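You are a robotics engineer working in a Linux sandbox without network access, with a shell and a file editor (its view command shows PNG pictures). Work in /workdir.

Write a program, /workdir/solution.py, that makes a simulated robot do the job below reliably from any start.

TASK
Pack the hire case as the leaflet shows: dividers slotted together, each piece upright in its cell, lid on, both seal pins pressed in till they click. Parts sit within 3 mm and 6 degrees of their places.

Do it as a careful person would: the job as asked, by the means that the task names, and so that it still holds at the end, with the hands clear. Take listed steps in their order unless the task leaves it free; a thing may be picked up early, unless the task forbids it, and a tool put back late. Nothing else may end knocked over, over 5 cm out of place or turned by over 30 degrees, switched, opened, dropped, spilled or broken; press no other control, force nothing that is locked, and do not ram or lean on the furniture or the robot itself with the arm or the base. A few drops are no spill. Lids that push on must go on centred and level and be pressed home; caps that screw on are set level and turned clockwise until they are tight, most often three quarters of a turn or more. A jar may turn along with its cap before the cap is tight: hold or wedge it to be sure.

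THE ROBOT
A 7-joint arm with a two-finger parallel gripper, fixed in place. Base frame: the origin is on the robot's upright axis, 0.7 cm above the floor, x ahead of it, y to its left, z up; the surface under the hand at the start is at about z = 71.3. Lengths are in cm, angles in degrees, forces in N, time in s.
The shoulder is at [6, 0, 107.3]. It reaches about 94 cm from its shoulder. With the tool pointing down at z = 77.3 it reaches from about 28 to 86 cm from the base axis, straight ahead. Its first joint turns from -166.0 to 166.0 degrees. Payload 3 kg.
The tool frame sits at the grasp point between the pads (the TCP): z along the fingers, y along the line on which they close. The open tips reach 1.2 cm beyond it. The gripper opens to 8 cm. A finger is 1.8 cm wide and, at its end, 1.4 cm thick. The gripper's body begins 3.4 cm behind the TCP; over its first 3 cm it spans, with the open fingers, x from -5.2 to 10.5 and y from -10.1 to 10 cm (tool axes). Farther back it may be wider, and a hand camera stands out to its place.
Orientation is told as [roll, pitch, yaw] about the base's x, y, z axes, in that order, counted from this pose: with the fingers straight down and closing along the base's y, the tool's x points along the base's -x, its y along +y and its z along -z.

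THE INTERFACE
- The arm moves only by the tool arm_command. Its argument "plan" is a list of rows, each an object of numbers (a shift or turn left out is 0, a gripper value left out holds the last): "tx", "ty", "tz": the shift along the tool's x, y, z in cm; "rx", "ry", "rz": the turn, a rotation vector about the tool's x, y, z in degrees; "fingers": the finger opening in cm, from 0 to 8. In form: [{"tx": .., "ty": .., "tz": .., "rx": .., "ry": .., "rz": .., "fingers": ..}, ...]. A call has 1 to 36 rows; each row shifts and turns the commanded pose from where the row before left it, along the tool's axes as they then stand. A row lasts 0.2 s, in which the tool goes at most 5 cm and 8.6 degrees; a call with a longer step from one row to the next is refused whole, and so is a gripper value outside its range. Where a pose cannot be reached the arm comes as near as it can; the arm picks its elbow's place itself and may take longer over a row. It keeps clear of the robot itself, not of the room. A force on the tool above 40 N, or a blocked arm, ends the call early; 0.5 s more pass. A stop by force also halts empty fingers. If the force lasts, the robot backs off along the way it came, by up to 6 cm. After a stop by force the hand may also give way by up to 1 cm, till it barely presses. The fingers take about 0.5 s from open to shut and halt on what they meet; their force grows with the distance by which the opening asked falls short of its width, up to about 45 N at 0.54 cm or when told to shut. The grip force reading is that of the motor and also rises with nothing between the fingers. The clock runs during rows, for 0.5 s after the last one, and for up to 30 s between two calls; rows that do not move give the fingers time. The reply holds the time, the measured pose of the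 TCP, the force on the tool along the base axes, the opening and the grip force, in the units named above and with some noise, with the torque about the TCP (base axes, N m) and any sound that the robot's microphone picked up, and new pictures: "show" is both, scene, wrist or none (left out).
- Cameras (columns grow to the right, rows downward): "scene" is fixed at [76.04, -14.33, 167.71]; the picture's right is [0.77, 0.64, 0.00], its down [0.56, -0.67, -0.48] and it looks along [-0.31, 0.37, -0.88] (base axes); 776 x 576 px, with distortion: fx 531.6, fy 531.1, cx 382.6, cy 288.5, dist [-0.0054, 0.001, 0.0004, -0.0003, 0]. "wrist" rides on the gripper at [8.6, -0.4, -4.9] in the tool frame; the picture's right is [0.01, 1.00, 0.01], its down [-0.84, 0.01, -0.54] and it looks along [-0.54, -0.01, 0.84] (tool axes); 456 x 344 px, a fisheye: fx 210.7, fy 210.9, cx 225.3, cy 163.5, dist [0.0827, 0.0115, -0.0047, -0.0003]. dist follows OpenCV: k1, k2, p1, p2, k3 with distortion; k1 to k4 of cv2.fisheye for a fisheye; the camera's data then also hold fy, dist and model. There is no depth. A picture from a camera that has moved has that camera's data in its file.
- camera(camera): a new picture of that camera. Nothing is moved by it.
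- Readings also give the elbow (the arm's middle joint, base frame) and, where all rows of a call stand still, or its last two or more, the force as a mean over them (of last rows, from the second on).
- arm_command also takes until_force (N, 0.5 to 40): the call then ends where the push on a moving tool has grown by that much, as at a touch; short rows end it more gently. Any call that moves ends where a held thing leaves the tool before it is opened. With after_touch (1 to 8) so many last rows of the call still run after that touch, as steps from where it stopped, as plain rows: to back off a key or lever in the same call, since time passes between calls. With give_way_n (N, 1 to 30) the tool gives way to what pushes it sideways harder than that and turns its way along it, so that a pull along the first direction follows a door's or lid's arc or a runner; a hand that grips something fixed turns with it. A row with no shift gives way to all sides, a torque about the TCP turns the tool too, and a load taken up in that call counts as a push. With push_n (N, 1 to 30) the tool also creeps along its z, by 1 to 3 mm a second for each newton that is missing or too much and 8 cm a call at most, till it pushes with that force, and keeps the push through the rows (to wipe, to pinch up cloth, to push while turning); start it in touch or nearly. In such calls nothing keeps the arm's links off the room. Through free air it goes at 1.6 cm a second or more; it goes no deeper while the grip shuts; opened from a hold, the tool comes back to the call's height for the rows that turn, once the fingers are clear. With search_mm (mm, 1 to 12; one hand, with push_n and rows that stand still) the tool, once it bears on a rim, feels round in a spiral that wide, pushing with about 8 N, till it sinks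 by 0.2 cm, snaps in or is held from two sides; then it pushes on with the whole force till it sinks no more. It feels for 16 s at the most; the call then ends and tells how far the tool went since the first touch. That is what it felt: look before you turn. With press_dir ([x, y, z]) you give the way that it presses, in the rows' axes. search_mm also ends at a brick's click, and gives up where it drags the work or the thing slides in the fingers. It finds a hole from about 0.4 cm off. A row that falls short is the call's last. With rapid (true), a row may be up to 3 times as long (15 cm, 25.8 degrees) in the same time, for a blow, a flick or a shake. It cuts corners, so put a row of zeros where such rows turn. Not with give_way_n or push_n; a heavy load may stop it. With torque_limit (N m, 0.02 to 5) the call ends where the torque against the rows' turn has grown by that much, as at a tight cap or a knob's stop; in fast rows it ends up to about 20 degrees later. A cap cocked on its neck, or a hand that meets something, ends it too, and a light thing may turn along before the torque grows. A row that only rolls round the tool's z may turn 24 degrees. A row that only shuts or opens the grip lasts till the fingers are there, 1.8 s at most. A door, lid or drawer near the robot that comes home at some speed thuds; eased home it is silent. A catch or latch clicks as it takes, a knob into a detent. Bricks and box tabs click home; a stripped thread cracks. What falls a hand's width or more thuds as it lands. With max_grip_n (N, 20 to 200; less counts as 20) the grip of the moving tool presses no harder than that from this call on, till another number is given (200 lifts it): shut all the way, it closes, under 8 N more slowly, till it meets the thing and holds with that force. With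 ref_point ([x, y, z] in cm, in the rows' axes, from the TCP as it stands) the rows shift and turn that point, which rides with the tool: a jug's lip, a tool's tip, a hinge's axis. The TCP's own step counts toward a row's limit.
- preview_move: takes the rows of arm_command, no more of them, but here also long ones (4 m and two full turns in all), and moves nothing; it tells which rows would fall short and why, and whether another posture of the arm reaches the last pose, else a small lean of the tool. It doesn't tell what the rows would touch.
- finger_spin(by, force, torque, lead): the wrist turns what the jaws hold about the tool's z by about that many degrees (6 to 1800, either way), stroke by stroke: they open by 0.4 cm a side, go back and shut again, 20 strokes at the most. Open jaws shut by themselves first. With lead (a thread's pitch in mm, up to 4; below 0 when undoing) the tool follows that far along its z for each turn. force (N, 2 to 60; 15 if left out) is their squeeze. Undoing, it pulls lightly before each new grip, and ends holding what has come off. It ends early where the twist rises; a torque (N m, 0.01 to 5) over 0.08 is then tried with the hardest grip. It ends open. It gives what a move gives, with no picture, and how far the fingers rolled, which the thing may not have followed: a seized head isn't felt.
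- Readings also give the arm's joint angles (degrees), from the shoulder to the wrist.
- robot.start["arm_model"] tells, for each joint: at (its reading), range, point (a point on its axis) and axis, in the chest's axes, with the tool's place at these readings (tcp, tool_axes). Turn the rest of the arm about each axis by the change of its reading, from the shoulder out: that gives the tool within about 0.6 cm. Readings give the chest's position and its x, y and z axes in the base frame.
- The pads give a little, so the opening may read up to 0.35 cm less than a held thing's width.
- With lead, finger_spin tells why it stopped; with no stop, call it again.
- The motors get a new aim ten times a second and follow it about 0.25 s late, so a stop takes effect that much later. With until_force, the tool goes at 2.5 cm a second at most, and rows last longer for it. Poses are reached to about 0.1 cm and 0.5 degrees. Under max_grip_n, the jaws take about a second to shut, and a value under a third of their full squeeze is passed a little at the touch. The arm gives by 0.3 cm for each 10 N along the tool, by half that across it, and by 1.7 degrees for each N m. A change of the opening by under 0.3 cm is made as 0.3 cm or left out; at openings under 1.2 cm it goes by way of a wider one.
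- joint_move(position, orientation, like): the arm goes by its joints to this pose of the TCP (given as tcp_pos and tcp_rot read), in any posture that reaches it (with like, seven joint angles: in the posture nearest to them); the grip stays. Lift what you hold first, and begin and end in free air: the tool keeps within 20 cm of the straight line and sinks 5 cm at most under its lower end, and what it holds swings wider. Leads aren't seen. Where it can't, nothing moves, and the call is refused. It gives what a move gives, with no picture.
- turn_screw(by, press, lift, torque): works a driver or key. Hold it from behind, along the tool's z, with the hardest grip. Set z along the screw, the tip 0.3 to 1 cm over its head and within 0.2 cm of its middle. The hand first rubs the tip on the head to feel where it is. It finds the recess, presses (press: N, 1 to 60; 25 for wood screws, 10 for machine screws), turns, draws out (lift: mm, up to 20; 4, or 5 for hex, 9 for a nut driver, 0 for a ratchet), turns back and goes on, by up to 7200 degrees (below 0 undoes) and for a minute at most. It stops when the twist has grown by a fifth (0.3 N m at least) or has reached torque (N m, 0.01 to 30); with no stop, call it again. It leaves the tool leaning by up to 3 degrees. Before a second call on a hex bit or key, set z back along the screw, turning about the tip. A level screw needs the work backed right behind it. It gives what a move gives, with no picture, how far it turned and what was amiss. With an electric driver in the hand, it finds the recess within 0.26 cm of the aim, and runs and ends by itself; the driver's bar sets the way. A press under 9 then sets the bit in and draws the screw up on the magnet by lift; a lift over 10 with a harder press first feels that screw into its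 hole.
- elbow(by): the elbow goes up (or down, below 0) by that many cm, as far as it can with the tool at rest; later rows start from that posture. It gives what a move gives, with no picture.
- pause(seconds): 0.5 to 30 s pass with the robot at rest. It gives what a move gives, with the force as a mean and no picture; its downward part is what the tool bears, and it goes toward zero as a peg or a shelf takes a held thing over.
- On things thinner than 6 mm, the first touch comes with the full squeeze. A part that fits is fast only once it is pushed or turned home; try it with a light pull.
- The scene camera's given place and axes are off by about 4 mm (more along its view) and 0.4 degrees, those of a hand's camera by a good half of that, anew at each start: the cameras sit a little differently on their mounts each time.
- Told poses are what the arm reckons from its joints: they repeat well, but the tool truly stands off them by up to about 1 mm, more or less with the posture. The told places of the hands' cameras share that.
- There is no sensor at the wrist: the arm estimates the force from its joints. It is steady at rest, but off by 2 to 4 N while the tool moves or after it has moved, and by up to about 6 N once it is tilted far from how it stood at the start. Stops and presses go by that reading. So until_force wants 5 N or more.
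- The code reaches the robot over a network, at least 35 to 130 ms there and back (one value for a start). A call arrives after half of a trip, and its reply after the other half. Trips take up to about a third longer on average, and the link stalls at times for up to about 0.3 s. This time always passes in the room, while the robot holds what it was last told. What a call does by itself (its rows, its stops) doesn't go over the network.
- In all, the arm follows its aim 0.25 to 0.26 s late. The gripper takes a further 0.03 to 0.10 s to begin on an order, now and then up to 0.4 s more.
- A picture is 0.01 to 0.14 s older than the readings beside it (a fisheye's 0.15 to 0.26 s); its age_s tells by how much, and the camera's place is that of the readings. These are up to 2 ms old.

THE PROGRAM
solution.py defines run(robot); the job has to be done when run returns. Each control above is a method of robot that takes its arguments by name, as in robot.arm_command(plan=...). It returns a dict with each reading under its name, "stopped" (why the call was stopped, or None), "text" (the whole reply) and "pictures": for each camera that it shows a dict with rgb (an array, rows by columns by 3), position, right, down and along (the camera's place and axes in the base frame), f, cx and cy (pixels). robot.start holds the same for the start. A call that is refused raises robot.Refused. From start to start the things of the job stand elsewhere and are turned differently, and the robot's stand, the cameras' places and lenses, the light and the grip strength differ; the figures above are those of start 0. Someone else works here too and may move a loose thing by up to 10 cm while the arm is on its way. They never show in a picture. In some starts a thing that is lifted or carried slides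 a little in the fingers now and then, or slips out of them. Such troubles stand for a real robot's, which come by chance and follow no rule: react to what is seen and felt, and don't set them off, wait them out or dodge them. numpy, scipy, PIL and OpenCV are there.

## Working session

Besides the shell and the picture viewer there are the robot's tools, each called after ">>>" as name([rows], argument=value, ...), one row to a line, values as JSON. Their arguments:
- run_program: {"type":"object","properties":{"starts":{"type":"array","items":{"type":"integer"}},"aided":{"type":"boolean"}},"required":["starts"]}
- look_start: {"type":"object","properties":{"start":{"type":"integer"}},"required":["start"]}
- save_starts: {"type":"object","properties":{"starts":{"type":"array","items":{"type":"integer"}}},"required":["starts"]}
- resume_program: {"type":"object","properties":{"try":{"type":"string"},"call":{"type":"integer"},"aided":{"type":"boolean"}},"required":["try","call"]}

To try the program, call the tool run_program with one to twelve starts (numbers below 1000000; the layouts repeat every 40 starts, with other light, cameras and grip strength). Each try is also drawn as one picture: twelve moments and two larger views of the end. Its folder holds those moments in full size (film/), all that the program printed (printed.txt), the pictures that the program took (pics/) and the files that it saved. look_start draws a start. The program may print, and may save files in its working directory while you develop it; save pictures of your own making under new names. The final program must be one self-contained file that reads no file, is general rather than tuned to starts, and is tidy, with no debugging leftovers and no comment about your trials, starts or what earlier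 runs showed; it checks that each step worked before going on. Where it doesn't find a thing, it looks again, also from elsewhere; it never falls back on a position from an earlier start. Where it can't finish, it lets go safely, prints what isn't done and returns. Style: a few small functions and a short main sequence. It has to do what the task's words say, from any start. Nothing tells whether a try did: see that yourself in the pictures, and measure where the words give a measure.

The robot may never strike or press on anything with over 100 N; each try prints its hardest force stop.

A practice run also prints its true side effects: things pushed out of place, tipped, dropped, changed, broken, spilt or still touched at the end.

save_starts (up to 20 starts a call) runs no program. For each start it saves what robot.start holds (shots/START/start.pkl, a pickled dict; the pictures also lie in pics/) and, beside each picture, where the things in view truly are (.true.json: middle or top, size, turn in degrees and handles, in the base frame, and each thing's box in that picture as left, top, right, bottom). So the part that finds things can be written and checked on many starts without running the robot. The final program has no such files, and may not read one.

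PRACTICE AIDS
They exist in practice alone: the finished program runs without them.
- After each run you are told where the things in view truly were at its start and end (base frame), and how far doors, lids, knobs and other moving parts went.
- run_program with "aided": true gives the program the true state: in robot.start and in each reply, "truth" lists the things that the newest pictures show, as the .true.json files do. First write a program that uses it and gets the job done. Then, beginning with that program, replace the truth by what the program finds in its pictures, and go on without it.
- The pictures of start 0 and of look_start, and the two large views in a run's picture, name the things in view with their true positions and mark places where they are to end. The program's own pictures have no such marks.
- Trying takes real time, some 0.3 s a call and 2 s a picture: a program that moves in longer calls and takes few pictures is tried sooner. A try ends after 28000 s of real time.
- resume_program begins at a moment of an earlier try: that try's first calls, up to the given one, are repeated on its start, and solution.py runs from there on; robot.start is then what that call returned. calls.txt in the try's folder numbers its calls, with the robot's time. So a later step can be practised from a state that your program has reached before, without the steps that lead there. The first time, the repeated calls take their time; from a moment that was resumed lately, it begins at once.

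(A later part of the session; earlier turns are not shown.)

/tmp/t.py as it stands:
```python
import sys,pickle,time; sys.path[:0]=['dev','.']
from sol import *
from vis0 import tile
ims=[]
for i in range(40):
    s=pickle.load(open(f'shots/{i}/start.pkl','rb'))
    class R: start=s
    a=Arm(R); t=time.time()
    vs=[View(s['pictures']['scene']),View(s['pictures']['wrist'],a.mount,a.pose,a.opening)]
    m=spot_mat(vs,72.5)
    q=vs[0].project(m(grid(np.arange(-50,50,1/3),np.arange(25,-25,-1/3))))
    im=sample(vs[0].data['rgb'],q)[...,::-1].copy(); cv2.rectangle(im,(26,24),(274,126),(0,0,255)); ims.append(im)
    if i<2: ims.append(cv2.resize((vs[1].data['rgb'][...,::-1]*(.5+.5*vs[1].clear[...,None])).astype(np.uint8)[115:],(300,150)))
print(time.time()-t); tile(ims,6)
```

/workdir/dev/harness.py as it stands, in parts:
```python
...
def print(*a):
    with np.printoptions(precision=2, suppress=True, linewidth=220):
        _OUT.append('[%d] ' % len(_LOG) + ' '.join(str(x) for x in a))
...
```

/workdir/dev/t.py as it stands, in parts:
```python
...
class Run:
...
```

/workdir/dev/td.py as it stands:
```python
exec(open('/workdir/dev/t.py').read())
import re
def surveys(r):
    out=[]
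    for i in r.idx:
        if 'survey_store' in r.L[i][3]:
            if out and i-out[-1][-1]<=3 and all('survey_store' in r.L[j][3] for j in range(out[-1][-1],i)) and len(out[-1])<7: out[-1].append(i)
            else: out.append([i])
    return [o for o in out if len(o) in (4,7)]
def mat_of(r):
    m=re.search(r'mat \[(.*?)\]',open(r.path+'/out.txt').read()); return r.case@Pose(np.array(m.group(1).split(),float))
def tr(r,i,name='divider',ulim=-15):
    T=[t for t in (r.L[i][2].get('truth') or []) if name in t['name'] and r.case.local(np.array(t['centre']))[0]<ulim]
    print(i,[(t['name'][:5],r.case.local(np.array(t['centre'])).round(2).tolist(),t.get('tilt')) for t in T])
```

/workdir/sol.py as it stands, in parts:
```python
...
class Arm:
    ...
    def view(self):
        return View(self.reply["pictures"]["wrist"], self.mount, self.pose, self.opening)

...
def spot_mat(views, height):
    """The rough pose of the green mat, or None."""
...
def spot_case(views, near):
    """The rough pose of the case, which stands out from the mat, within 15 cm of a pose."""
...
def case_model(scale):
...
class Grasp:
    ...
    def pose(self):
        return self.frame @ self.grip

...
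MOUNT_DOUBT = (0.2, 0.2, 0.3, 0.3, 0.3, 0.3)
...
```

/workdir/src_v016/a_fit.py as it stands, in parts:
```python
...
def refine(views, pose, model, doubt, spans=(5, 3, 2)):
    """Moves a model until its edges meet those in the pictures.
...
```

View /tmp/a.png

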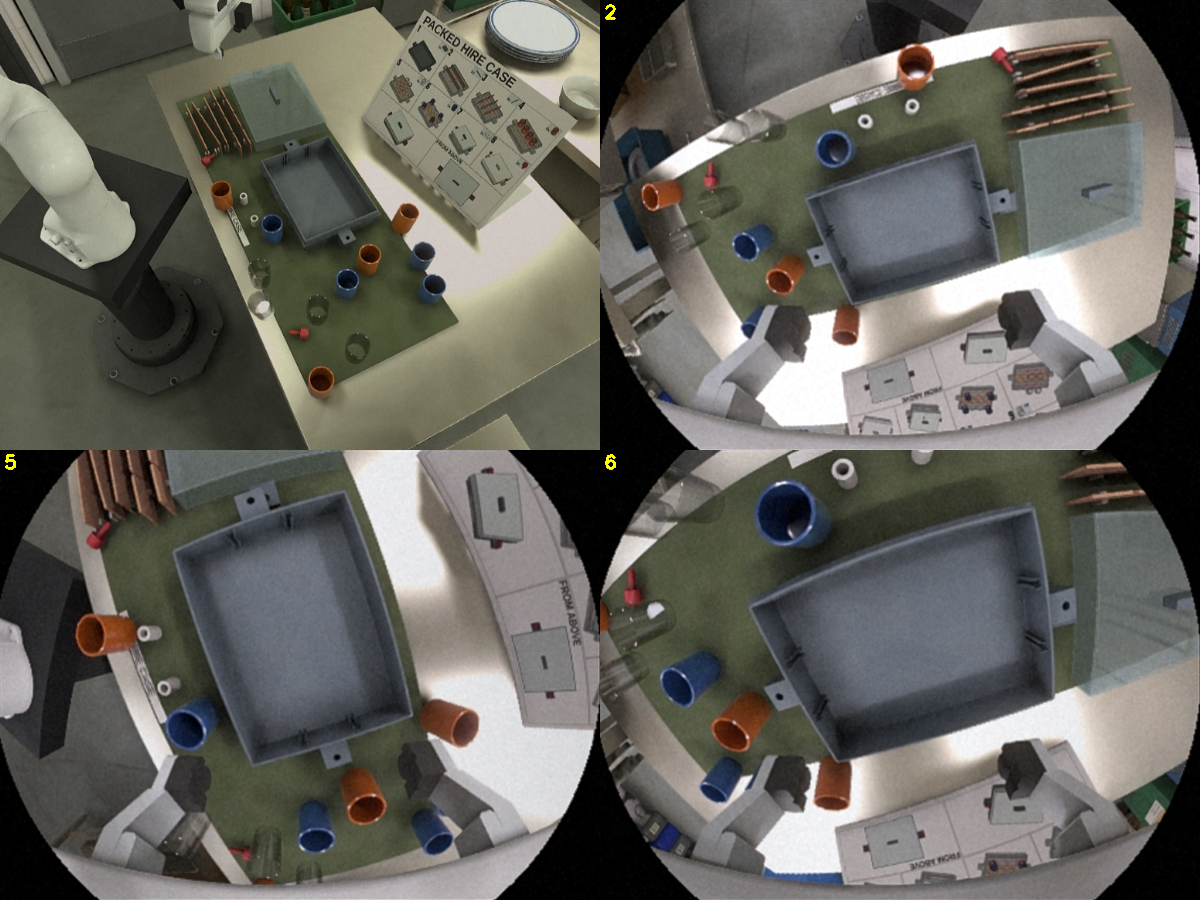

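```bash
cd /workdir && sed -n '/^def refine/,$p' src/a_fit.py; cat > /tmp/a.py <<'E'
exec(open('/workdir/dev/td.py').read())
r=Run('033_start66'); scene=r.view(1,'scene'); V=[r.view(2)]; model=case_model(1)
mat=spot_mat([scene,*V],72); print(mat.p,mat.yaw)
c=spot_case(V,mat); print(c.p,c.yaw); f=refine(V,c,model,(1,1,1,0,0,3),(6,4,2)); print(f.pose.p,f.pose.yaw,f.support)
V+=[r.view(i) for i in (5,6,7,8)]
c2=spot_case(V,mat); print(c2.p,c2.yaw)
for g in (f.pose,c2):
    r.mount[:]=0; f2=refine(V,g,model,(1,1,2,0,0,3,0.04,*MOUNT_DOUBT),(8,5,3,2)); print(f2.pose.p,f2.pose.yaw,f2.support,f2.growth)
E
python3 /tmp/a.py; awk '/lid on/{f=1} f' runs/033_start57/out.txt | cut -c1-150 | grep -v "pin \[.* 0\.[0-4][0-9]*$\|seen" | head -50; grep -B3 -A3 "40 N" runs/033_start94/out.txt | cut -c1-150
```

```text
def refine(views, pose, model, doubt, spans=(5, 3, 2)):
    """Moves a model until its edges meet those in the pictures.

    model(view, pose) lists (edges, contrast). doubt tells how unsure the start is: three shifts
    and three turns in the thing's axes, then, if wanted, its growth and the hand camera's mount.
    """
    doubt = np.pad(np.array(doubt, float), (0, 13 - len(doubt)))
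    spread = np.diag(doubt)[:, doubt > 0]
    mount, first_mount = views[0].mount, views[0].mount.copy()

    def apply(free):
        values = spread @ free
        mount[:] = first_mount + values[7:]
        return pose.nudged(values), 1 + values[6]

    def misses(free):
        placed, growth = apply(free)
        return np.concatenate([np.sum((view.project(placed(points * growth)) - pixels) * normals, 1)
                               for view, points, pixels, normals in matches])

    def cost(free):
        miss = misses(free) / (0.25 * span)
        return np.r_[np.sign(miss) * np.sqrt(np.log1p(miss ** 2)), free]

    free = np.zeros(spread.shape[1])
    for span in spans:
        (placed, growth), matches, in_view = apply(free), [], 0
        for view in views:
            parts, slack = [], np.clip(20 / norm(view.camera.p - placed.p), 1, 2)
            for edges, contrast in model(view, placed):
                edges = edges[view.shows(view.project(placed(edges[:, 0] * growth)))]
                pixels, normals, strength = find_edges(view, placed(edges * growth), contrast, slack * span)
                parts.append([values[strength > 0.03] for values in (edges[:, 0], pixels, normals / slack)])
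                in_view += len(edges)
            matches.append((view, *map(np.vstack, zip(*parts))))
        free = least_squares(cost, free, method="lm", ftol=1e-3).x
    return Fit(*apply(free), np.sum(np.abs(misses(free)) < 0.9) / max(in_view, 12))


def best_fit(views, guesses, model, doubt, spans):
    return max((refine(views, guess, model, doubt, spans) for guess in guesses), key=lambda fit: fit.support)
[46. 24. 72.] -45.000000000000014
[49.2 27.2 72. ] -43.000000000000014
[49.598 27.309 71.283] -43.50663054794361 0.3645833333333333
[49.2 27.2 72. ] -41.500000000000014
[48.953 27.48  73.708] -42.11539304271168 0.28870292887029286 0.9689406366289065
[48.954 27.465 73.783] -41.90861702059439 0.28451882845188287 0.9675451221832352
[448]   lid on [ 0.06  0.02 -0.12] [0.35 0.02 0.25] 0.81
[451] pin [ -5.21 -20.83   1.07] 106 86 0.93
[454] pin [20.51  4.37  1.02] -157 90 0.92
[456]   grasp [ 0.5  -0.    0.63] [45. 46. 75. 12.  0.  0.] 2.1 1.6 2.0 relook [ 0.   -0.03 -0.03] 0.97
[460]   drawn in [0.66 0.75 0.6 ]
[464]   aside [ 29.69 -15.74   1.02] [ 9. 60. 75. 31. -2.  3.]
[466] TROUBLE stopped in row 3: the held thing left the tool; the commanded pose is now the measured one
[473] pin [20.51  4.37  1.02] -157 90 0.93
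[476] pin [ -4.61 -17.91   1.58] -41 180 0.76
[478]   grasp [0.5 0.  0.6] [ 24.  74.  75. 131.   0.  -0.] 2.1 1.6 2.0 relook [ 0.   -0.07  0.08] 1.0
[483]   aside [ 25.61 -15.7    1.02] [13. 58. 75. 28.  0. -0.]
[488]   down [ 0.01 -0.07  0.02] [ 0.05 -0.2   0.1 ] 1.98
[494] pin [ 25.5  -15.66   1.02] 90 90 0.89
[496]   grasp [0.6 0.  1.1] [ 13.  59.  75.  28. -24.  44.] 2.1 3.0 0 relook [ 0.   -0.05 -0.02] 1.0
[505]   down [ 0.03 -0.04  0.45] [-0.   -0.1  -0.16] 1.98
[512]   pressed [-0.   -0.08 -0.06] snap
[516] pin [ -4.6  -17.88   1.58] -41 180 0.81
[518]   grasp [0.77 0.   0.01] [ 44.  48.  75. 196.  12. -43.] 2.1 1.6 2 relook [0.08 0.02 0.  ] 0.72
[523]   aside [ 29.69 -15.74   1.02] [  9.  60.  75.  32.  13. -21.]
[526] TROUBLE a part is caught
[531] pin [ -4.6  -17.78   1.58] -41 180 0.67
[533]   grasp [0.77 0.   0.01] [ 44.  48.  75. 136. -32. -32.] 2.1 1.6 2 relook [0.06 0.1  0.  ] 0.78
[534] TROUBLE something is in the hand's way
[539] pin [ -4.56 -17.78   1.58] -41 180 0.69
[541]   grasp [0.77 0.   0.01] [ 44.  48.  75. 196.  12. -43.] 2.1 1.6 2 relook [0.1  0.02 0.  ] 0.67
[543] TROUBLE something is in the hand's way
[548] pin [ -4.57 -17.82   1.58] -41 180 0.84
[550]   grasp [0.77 0.   0.01] [ 44.  48.  75. 136. -31. -32.] 2.1 1.6 2 relook [0.1  0.07 0.  ] 0.7
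[551] TROUBLE something is in the hand's way
[556] pin [ -4.56 -17.8    1.58] -41 180 0.82
[558]   grasp [0.77 0.   0.01] [ 44.  48.  75. 196.  12. -43.] 2.1 1.6 2 relook [0.1  0.01 0.  ] 0.72
[560] TROUBLE something is in the hand's way
[562] Stopped because something is in the hand's way. Not done: seal pins.
cpu 54 calls 566 pics 187
[498]   pressed [-0.02 -0.1  -0.07] snap
[502] pin [ -5.89 -21.8    0.18] -126 92 0.85
[504]   grasp [0.5  0.01 0.58] [ 36.  32.  72. -16.  -0.   0.] 2.3 0.8 3.0 relook [ 0.    0.06 -0.12] 0.85
[506] TROUBLE stopped in row 7: the force on the tool passed its limit at 40 N (the readings are from after the stop); the commanded pose is now the m
[508]   seen [0. 0. 0.] 0.0
[511] pin [ -5.89 -21.78   0.13] -126 92 0.86
[513]   grasp [0.5  0.01 0.59] [ 36.  32.  72. 164.   0.  -0.] 2.3 0.8 3.0 relook [ 0.   -0.07  0.18] 0.79
```

```bash
cd /workdir && wc -l src/*.py && cat src/a_base.py src/a_fit.py
```

```text
   383 src/a_base.py
   142 src/a_fit.py
   118 src/b_case.py
   191 src/c_cups.py
   215 src/d_parts.py
   314 src/e_bench.py
    65 src/f_case.py
   285 src/g_dividers.py
   176 src/h_cups.py
    57 src/i_lid.py
   133 src/j_pins.py
    45 src/z_main.py
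  2124 total
"""Packs the hire case: dividers, twelve pieces, the lid and both seal pins.

Lengths are in cm and angles in degrees. The parts' sizes are nominal ones; they are
multiplied by a scale that is measured on the case.
"""
from contextlib import suppress
from dataclasses import dataclass, field, replace
from itertools import chain, islice, product

import cv2
import numpy as np
from scipy import ndimage
from scipy.optimize import least_squares
from scipy.spatial.transform import Rotation

X, Y, Z = np.eye(3)

# The robot.
DOWN = np.diag([-1.0, 1.0, -1.0])
SHOULDER = np.array([6.0, 0.0, 107.3])
WRIST_BEHIND, WRIST_ASIDE, WRIST_REACH = 20.7, 8.8, (21.5, 71.5)
YAW_RANGE = (-95.0, 185.0)      # in which the hand turns easily, against the arm's heading
TIP, FINGER_WIDTH, FINGER_THICKNESS = 1.2, 1.8, 1.4
ROUGH_WORK_HEIGHT = 72.0

# The parts. The case's frame lies on the mat under its middle, with x along the case.
MAT_SIZE, MAT_THICKNESS = np.array([84.8, 33.6]), 0.6
CELL, WALL, FLOOR = 6.0, 0.3, 0.4
RIM = np.array([12.15, 9.15, 4.4])
LEDGE = np.array([12.75, 9.75, 3.2])
LUG = np.array([15.8, 1.5, 3.2])
HOLE_X, HOLE_RADIUS = 14.65, 0.4


class Trouble(Exception):
    """A step didn't work out."""


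class NoRoom(Trouble):
    """The hand can't get to a thing as it is."""


# ---------------------------------------------------------------- geometry

def unit(v):
    return v / np.maximum(np.linalg.norm(v, axis=-1, keepdims=True), 1e-9)


def norm(v):
    return np.linalg.norm(v, axis=-1)


def flat(v):
    return v * [1.0, 1.0, 0.0]


def turn(vector):
    """The matrix of a rotation vector."""
    return cv2.Rodrigues(np.radians(np.asarray(vector, float)))[0]


def turn_vector(matrix):
    return Rotation.from_matrix(matrix).as_rotvec(degrees=True)


def swing(a, b):
    """The shortest rotation vector that takes direction a to direction b."""
    axis = np.cross(a, b)
    return unit(axis) * np.degrees(np.arctan2(norm(axis), a @ b))


def heading(v):
    return np.degrees(np.arctan2(v[1], v[0]))


def towards(yaw):
    return turn(yaw * Z)[:, 0]


def wrap(angle, period=360.0):
    return (angle + period / 2) % period - period / 2


@dataclass
class Pose:
    """A place and axes; pose @ pose composes, pose(points) maps points out of the frame."""
    p: np.ndarray
    R: np.ndarray = field(default_factory=lambda: np.eye(3))

    def __call__(self, points):
        return self.p + np.asarray(points) @ self.R.T

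    def __matmul__(self, other):
        return Pose(self(other.p), self.R @ other.R)

    def local(self, points):
        return (points - self.p) @ self.R

    def inverse(self):
        return Pose(-self.p @ self.R, self.R.T)

    def shifted(self, by):
        return Pose(self.p + by, self.R)

    def nudged(self, step):
        """Shifted by step[:3] and turned by step[3:6], in its own axes."""
        return self @ Pose(np.asarray(step[:3], float), turn(step[3:6]))

    def step_to(self, other):
        """The step by which this pose is nudged to the other."""
        return np.r_[self.local(other.p), turn_vector(self.R.T @ other.R)]

    @property
    def yaw(self):
        return heading(self.R[:, 0])


def grid(xs, ys, z=0.0):
    """Points on a level plane, as rows (y) by columns (x) by 3."""
    x, y = np.meshgrid(xs, ys)
    return np.stack([x, y, np.full(x.shape, z)], -1)


# ---------------------------------------------------------------- pictures

def sample(image, pixels):
    """The image's values at pixels of any shape, interpolated."""
    spots = pixels.reshape(-1, 2).astype(np.float32)
    padded = np.pad(spots, ((0, -len(spots) % 512 or 512), (0, 0))).reshape(-1, 512, 2)
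    values = cv2.remap(image, padded, None, cv2.INTER_LINEAR, borderMode=cv2.BORDER_REPLICATE)
    values = values.reshape((-1,) + image.shape[2:])[:len(spots)]
    return values.reshape(pixels.shape[:-1] + image.shape[2:])


class View:
    """A picture with its camera. Colours are logarithms, so that light only adds to them."""

    def __init__(self, picture, mount=None, tool=None, opening=None):
        self.data, self.tool = picture, tool
        self.mount = np.zeros(6) if mount is None else mount
        axes = np.array([picture["right"], picture["down"], picture["along"]]).T
        self.told = Pose(np.array(picture["position"]), Rotation.from_matrix(axes).as_matrix())
        self.colour = cv2.GaussianBlur(np.log(picture["rgb"].astype(np.float32) + 12), (0, 0), 0.6)
        self.clear = self._clear_pixels(opening)
        self.usual = np.median(self.colour[self.clear > 0], 0)

    @property
    def camera(self):
        return self.told.nudged(self.mount)

    def project(self, points):
        x, y, z = np.moveaxis(self.camera.local(points), -1, 0)
        data, k = self.data, self.data["dist"]
        r = np.hypot(x, y) + 1e-9
        if data["model"] == "fisheye":
            t = np.minimum(np.arctan2(r, z), 1.5)
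            gain = t * np.polyval([k[3], k[2], k[1], k[0], 1], t * t) / r
        else:
            t = np.minimum(r / np.maximum(z, 1e-3), 1.5)
            gain = t * np.polyval([k[4], k[1], k[0], 1], t * t) / r
        return np.stack([data["f"] * gain * x + data["cx"], data["fy"] * gain * y + data["cy"]], -1)

    def shows(self, pixels):
        return sample(self.clear, pixels) > 0.99

    def blot(self, mask, points):
        """Zeroes the mask where the convex hull of the points appears."""
        hull = cv2.convexHull(np.round(self.project(points)).astype(np.int32))
        cv2.fillConvexPoly(mask, hull, 0)

    def _clear_pixels(self, opening):
        """1 where the picture shows the room: not its border, its black corners or the hand."""
        dark = cv2.blur(self.data["rgb"].max(2), (5, 5)) < 12
        patches = ndimage.label(dark)[0]
        corners = patches[[0, 0, -1, -1], [0, -1, 0, -1]]
        mask = np.float32(~(dark & np.isin(patches, corners)))
        if self.tool is not None:
            for solid in hand_solids(opening):
                self.blot(mask, self.tool(solid))
        return cv2.erode(mask, np.ones((9, 9)), borderValue=0)


def box_corners(xs, ys, zs):
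    return np.array(list(product(xs, ys, zs)), float)


def hand_solids(opening):
    """Convex pieces of the fingers and of the palm, in the tool's frame."""
    solids = [box_corners((-2.4, 2.4), (y, y + 2), (-3.4, -7)) for y in range(-10, 10, 2)]
    for side in (-1, 1):
        inner = opening / 2 - 0.1
        tip = box_corners((-1, 1), side * (inner + np.array([0, 1.7])), (TIP, -0.9))
        root = box_corners((-1.2, 1.2), side * (inner + np.array([0, 2.9])), (-2.4, -3.8))
        solids += [tip, np.vstack([tip[1::2], root])]
    return solids


# ---------------------------------------------------------------- the arm

def hand(yaw, pitch=0.0):
    """The tool's axes with the camera facing yaw; pitch raises the camera's side."""
    return turn(yaw * Z) @ turn(pitch * Y) @ DOWN


def outward(point):
    return heading(point - SHOULDER)


def polar(pose):
    """A tool pose as heading, radius, height, the hand's own yaw and its lean."""
    azimuth = outward(pose.p)
    axes = turn(-azimuth * Z) @ pose.R
    lean = swing(-Z, axes[:, 2])
    middle = np.mean(YAW_RANGE)
    yaw = wrap(heading(-(turn(-lean) @ axes)[:, 0]) - middle) + middle
    return np.array([azimuth, norm(flat(pose.p - SHOULDER)), pose.p[2], yaw, *lean[:2]])


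def from_polar(values):
    azimuth, radius, height, yaw, *lean = values
    return Pose(flat(SHOULDER) + radius * towards(azimuth) + height * Z,
                turn(azimuth * Z) @ turn([*lean, 0]) @ hand(yaw))


def stretch(pose):
    """The distance from the shoulder to the wrist."""
    along = pose.R[:, 2]
    behind = pose.p - WRIST_BEHIND * along - SHOULDER
    return norm(behind - WRIST_ASIDE * unit(behind - (behind @ along) * along))


def strain(pose):
    """How awkward a pose is for the arm: 0 in the middle of its ranges, infinite beyond them."""
    yaw, length = polar(pose)[3], stretch(pose)
    if not WRIST_REACH[0] < length < WRIST_REACH[1]:
        return np.inf
    return max(YAW_RANGE[0] - yaw, yaw - YAW_RANGE[1], 0) / 10 + abs(yaw - np.mean(YAW_RANGE)) / 400


def within_reach(pose):
    """The pose, moved towards or away from the robot as far as the arm's length asks."""
    out = towards(outward(pose.p))
    for _ in range(60):
        excess = stretch(pose) - np.clip(stretch(pose), *WRIST_REACH)
        if abs(excess) < 0.01:
            break
        pose = pose.shifted(-excess * out)
    return pose


def straight(start, end, step):
    """Poses along a straight line, one for each row."""
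    spin = turn_vector(start.R.T @ end.R)
    count = int(max(norm(end.p - start.p) / step, norm(spin) / min(8.0, 8 * step))) + 1
    return [Pose(start.p + t * (end.p - start.p), start.R @ turn(t * spin))
            for t in np.arange(1, count + 1) / count]


def sweep(start, end):
    """Poses on an arc round the robot, on which the last joint stays in its range."""
    a, b = polar(start), polar(end)
    change = b - a
    way = norm([np.radians(change[0]) * max(a[1], b[1]), change[1], change[2]])
    spin = abs(change[0] + change[3]) + norm(change[4:])
    count = int(max(way / 4.4, spin / 7.8)) + 1
    knots = [within_reach(from_polar(a + change * i / count)) for i in range(1, count)]
    return [pose for p, q in zip([start] + knots, knots + [end]) for pose in straight(p, q, 4.9)]


def rows_through(poses):
    names = ("tx", "ty", "tz", "rx", "ry", "rz")
    return [dict(zip(names, a.step_to(b).tolist())) for a, b in zip(poses, poses[1:])]


def squeeze(width):
    """The opening to ask for in order to hold a thing of this width."""
    return max(0.4 * width - 0.1, 0.03)


class Arm:
    """Moves the tool by absolute poses and keeps the latest readings."""

    def __init__(self, robot):
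        self.robot = robot
        self.mount = np.zeros(6)        # correction of the hand camera's told pose
        self._read(robot.start)
        self.aim = self.pose
        self.eye = self.pose.local(np.array(robot.start["pictures"]["wrist"]["position"]))

    def _read(self, reply):
        self.reply, self.opening, self.force = reply, reply["width"], np.array(reply["ft_force"])
        turned = Rotation.from_euler("xyz", reply["tcp_rot"], degrees=True).as_matrix()
        self.pose = Pose(np.array(reply["tcp_pos"], float), turned @ DOWN)

    def _command(self, name, **arguments):
        try:
            self._read(getattr(self.robot, name)(**arguments))
        except self.robot.Refused as refusal:
            raise Trouble(str(refusal)) from refusal

    def view(self):
        return View(self.reply["pictures"]["wrist"], self.mount, self.pose, self.opening)

    def follow(self, poses, fingers=None, show="none", until_force=None):
        """Runs through the poses. Returns False where a touch, as asked for, ended that early."""
        guard = {"until_force": until_force} if until_force else {}
        for first in range(0, len(poses), 36):
            start, part = self.aim, poses[first:first + 36]
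            rows = rows_through([start] + part)
            if fingers is not None:
                rows[0]["fingers"] = float(np.clip(fingers, 0, 8))
            self._command("arm_command", plan=rows, show="none" if poses[first + 36:] else show, **guard)
            self.aim = part[-1]
            if "as much as was asked" in (self.reply["stopped"] or ""):
                way = unit(self.aim.p - start.p)
                nearest = min([start] + part, key=lambda pose: norm(pose.step_to(self.pose)))
                self.aim = nearest.shifted((self.pose.p - nearest.p) @ way * way)
                return False
            self._check_stop()
        return True

    def trim(self):
        """Draws the reckoned aim towards the measured pose; for an arm at rest in free air."""
        error = self.aim.step_to(self.pose)
        self.aim = self.aim.nudged(error if norm(error[:3]) > 0.3 or norm(error[3:]) > 1 else 0.3 * error)

    def grip(self, *openings):
        """Moves the fingers through the openings, one for each row."""
        rows = [{"fingers": float(min(opening, 8))} for opening in openings + openings[-1:] * 2]
        self._command("arm_command", plan=rows)
        self._check_stop()

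    def close_on(self, width):
        """Comes up to a thing of this width before squeezing it, so that the pads don't strike it."""
        near = width + 0.05
        squeezes = np.arange(near, max(squeeze(width) + 0.3, near - 1), -0.32)
        self.grip(*np.arange(near, self.opening - 0.3, 0.6)[::-1], near, *squeezes, squeeze(width))

    def _check_stop(self):
        if self.reply["stopped"] or "out of reach" in self.reply["text"]:
            self.aim = self.pose
            raise Trouble(self.reply["stopped"] or "a pose is out of reach")

    def feel(self, pose, force=7, step=0.5):
        """Goes slowly towards the pose. Returns whether it got there without meeting anything."""
        return self.follow(straight(self.aim, pose, step), until_force=force)

    def shift(self, by, step=0.7):
        self.follow(straight(self.aim, self.aim.shifted(by), step))

    def sink(self, depth, force=6, step=0.2):
        """Goes down until it meets something, by the depth at most. Returns whether it did."""
        return not self.feel(self.aim.shifted(-depth * Z), force, step)

    def is_wound_up(self):
        return abs(self.reply["joint angles"][2]) > 80

    def unwind(self, pose):
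        """Goes to the pose with the elbow over the arm's line again; the hand needs room for that."""
        angles = Rotation.from_matrix(pose.R @ DOWN).as_euler("xyz", degrees=True)
        self._command("joint_move", position=pose.p.tolist(), orientation=angles.tolist(),
                      like=[float(outward(pose.p)), 0, 0, 110, 0, 70, 0])
        self.aim = self.pose

    def route(self, pose, height):
        """Poses that lead up to the height, across and down to the pose."""
        if norm(flat(pose.p - self.aim.p)) < 1.5 and norm(turn_vector(self.aim.R.T @ pose.R)) < 5:
            return straight(self.aim, pose, 2.5)
        up = within_reach(self.aim.shifted(max(height - self.aim.p[2], 0) * Z))
        over = within_reach(pose.shifted(max(height - pose.p[2], 0) * Z))
        return straight(self.aim, up, 2.5) + sweep(up, over) + straight(over, pose, 2.0)

    def can_follow(self, poses):
        knots = poses[::-(len(poses) // 36 + 1)][::-1]
        return "would fall short" not in self.robot.preview_move(plan=rows_through([self.aim] + knots))

    def vantages(self, target, distance, yaw, slant):
        """Poses whose camera looks down on the target, those nearest to the yaw and slant first."""
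        for extra, aside, ahead in product((0, 8, -8, 16, -16, 24, 32, 40), (0, 30, -30), (28, 38, 18)):
            facing = outward(target) + yaw + aside
            ray = turn(facing * Z) @ turn(-(slant + extra) * Y) @ -Z
            axes = hand(facing, ahead - slant - extra)
            yield Pose(target - distance * ray - axes @ self.eye, axes)


# ---------------------------------------------------------------- fitting models to pictures
# An edge is a pair of close points, directed so that the thing lies to its left.

GREEN = np.array([-0.4, 1.0, -0.6], np.float32)
RED = np.array([1.0, -1.0, 0.0], np.float32)
BLUE = np.array([-0.5, -0.5, 1.0], np.float32)
ORANGE = np.array([1.0, -0.5, -0.5], np.float32)
LIGHT = np.full(3, 1 / 3, np.float32)
TAN = LIGHT / 2 + ORANGE


def more(colour):
    """The contrast of a thing that has more of this colour than what is beside it."""
    return lambda steps, zoom: steps @ colour


def differs(steps, zoom):
    """The contrast of a thing of any colour."""
    return norm(steps) / np.sqrt(3)


def stripe(colour, width):
    """The contrast of a narrow face whose middle runs along the edge."""
    def contrast(steps, zoom):
        rise, half = steps @ colour, round(2 * np.clip(width * zoom, 2, 8))
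        return np.sqrt(np.roll(rise, half, 1).clip(0) * np.roll(-rise, -half, 1).clip(0))
    return contrast


def edges_along(corners, spacing):
    """Edges at even distances along a chain of points."""
    corners = np.asarray(corners, float)
    way = np.r_[0, np.cumsum(norm(np.diff(corners, axis=0)))]
    count = max(round(way[-1] / spacing), 1)
    at = (np.arange(count)[:, None] + [0.5, 0.52]) * way[-1] / count
    return np.stack([np.interp(at, way, column) for column in corners.T], -1)


def ring(radius, z=0.0, count=36):
    angles = np.linspace(0, 2 * np.pi, count + 1)
    return np.c_[radius * np.cos(angles), radius * np.sin(angles), np.full(count + 1, z)]


def rectangle(x, y, z):
    return np.array([[x, -y, z], [x, y, z], [-x, y, z], [-x, -y, z], [x, -y, z]])


def both_ends(edges):
    return np.vstack([edges, edges * [-1, -1, 1]])


def silhouette(view, pose, solids, spacing):
    """The edges round the picture of a thing that is made of convex solids."""
    hulls = [solid[cv2.convexHull(np.float32(view.project(pose(solid))), None, True, False)[:, 0]]
             for solid in solids]
    parts = [unhidden(view, pose, edges_along(np.vstack([hull, hull[:1]]), spacing),
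                      [pose(other) for other in hulls if other is not hull]) for hull in hulls]
    return np.vstack(parts)


def unhidden(view, pose, edges, solids):
    """Those of a thing's edges that the solids don't cover."""
    mask = np.ones_like(view.clear)
    for solid in solids:
        view.blot(mask, solid)
    return edges[sample(mask, view.project(pose(edges[:, 0]))) > 0.99]


def edge_pixels(view, edges):
    """Where edges appear, and their normals towards the thing."""
    ends = view.project(edges)
    along = unit(ends[..., 1, :] - ends[..., 0, :])
    return ends[..., 0, :], along[..., ::-1] * [1, -1]


def find_edges(view, edges, contrast, span):
    """The best step in colour within span pixels of each edge: pixels, normals and strengths."""
    pixels, normals = edge_pixels(view, edges)
    offsets = np.arange(-span - 5, span + 5.1, 0.25)
    line = pixels[:, None] + offsets[:, None] * normals[:, None]
    aside = normals[:, None, ::-1] * [1, -1]
    colours = np.mean([sample(view.colour, line + k * aside) for k in (-1, 0, 1)], 0)
    zoom = view.data["f"] * np.sum(1 / norm(edges[:, 0] - view.told.p)) / max(len(edges), 1)
    steps = contrast(ndimage.gaussian_filter1d(colours[:, 6:] - colours[:, :-6], 1.0, axis=1), zoom)
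    before, here, after, offsets = steps[:, 16:-18], steps[:, 17:-17], steps[:, 18:-16], offsets[20:-20]
    peaks = np.where((here >= before) & (here > after), np.maximum(here, 0), 0)
    best = np.arange(len(edges)), np.argmax(np.sqrt(peaks) / (1 + (offsets / span) ** 2), 1)
    bend = np.minimum(before - 2 * here + after, -1e-9)
    found = offsets[best[1]] + np.clip((before - after) / bend, -1, 1)[best] / 8
    return pixels + found[:, None] * normals, normals, peaks[best]


@dataclass
class Fit:
    pose: Pose
    growth: float       # the thing's size against the model's
    support: float      # the share of the edges in view that are where the model has them


def refine(views, pose, model, doubt, spans=(5, 3, 2)):
    """Moves a model until its edges meet those in the pictures.

    model(view, pose) lists (edges, contrast). doubt tells how unsure the start is: three shifts
    and three turns in the thing's axes, then, if wanted, its growth and the hand camera's mount.
    """
    doubt = np.pad(np.array(doubt, float), (0, 13 - len(doubt)))
    spread = np.diag(doubt)[:, doubt > 0]
    mount, first_mount = views[0].mount, views[0].mount.copy()

    def apply(free):
        values = spread @ free
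        mount[:] = first_mount + values[7:]
        return pose.nudged(values), 1 + values[6]

    def misses(free):
        placed, growth = apply(free)
        return np.concatenate([np.sum((view.project(placed(points * growth)) - pixels) * normals, 1)
                               for view, points, pixels, normals in matches])

    def cost(free):
        miss = misses(free) / (0.25 * span)
        return np.r_[np.sign(miss) * np.sqrt(np.log1p(miss ** 2)), free]

    free = np.zeros(spread.shape[1])
    for span in spans:
        (placed, growth), matches, in_view = apply(free), [], 0
        for view in views:
            parts, slack = [], np.clip(20 / norm(view.camera.p - placed.p), 1, 2)
            for edges, contrast in model(view, placed):
                edges = edges[view.shows(view.project(placed(edges[:, 0] * growth)))]
                pixels, normals, strength = find_edges(view, placed(edges * growth), contrast, slack * span)
                parts.append([values[strength > 0.03] for values in (edges[:, 0], pixels, normals / slack)])
                in_view += len(edges)
            matches.append((view, *map(np.vstack, zip(*parts))))
        free = least_squares(cost, free, method="lm", ftol=1e-3).x
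    return Fit(*apply(free), np.sum(np.abs(misses(free)) < 0.9) / max(in_view, 12))


def best_fit(views, guesses, model, doubt, spans):
    return max((refine(views, guess, model, doubt, spans) for guess in guesses), key=lambda fit: fit.support)
```

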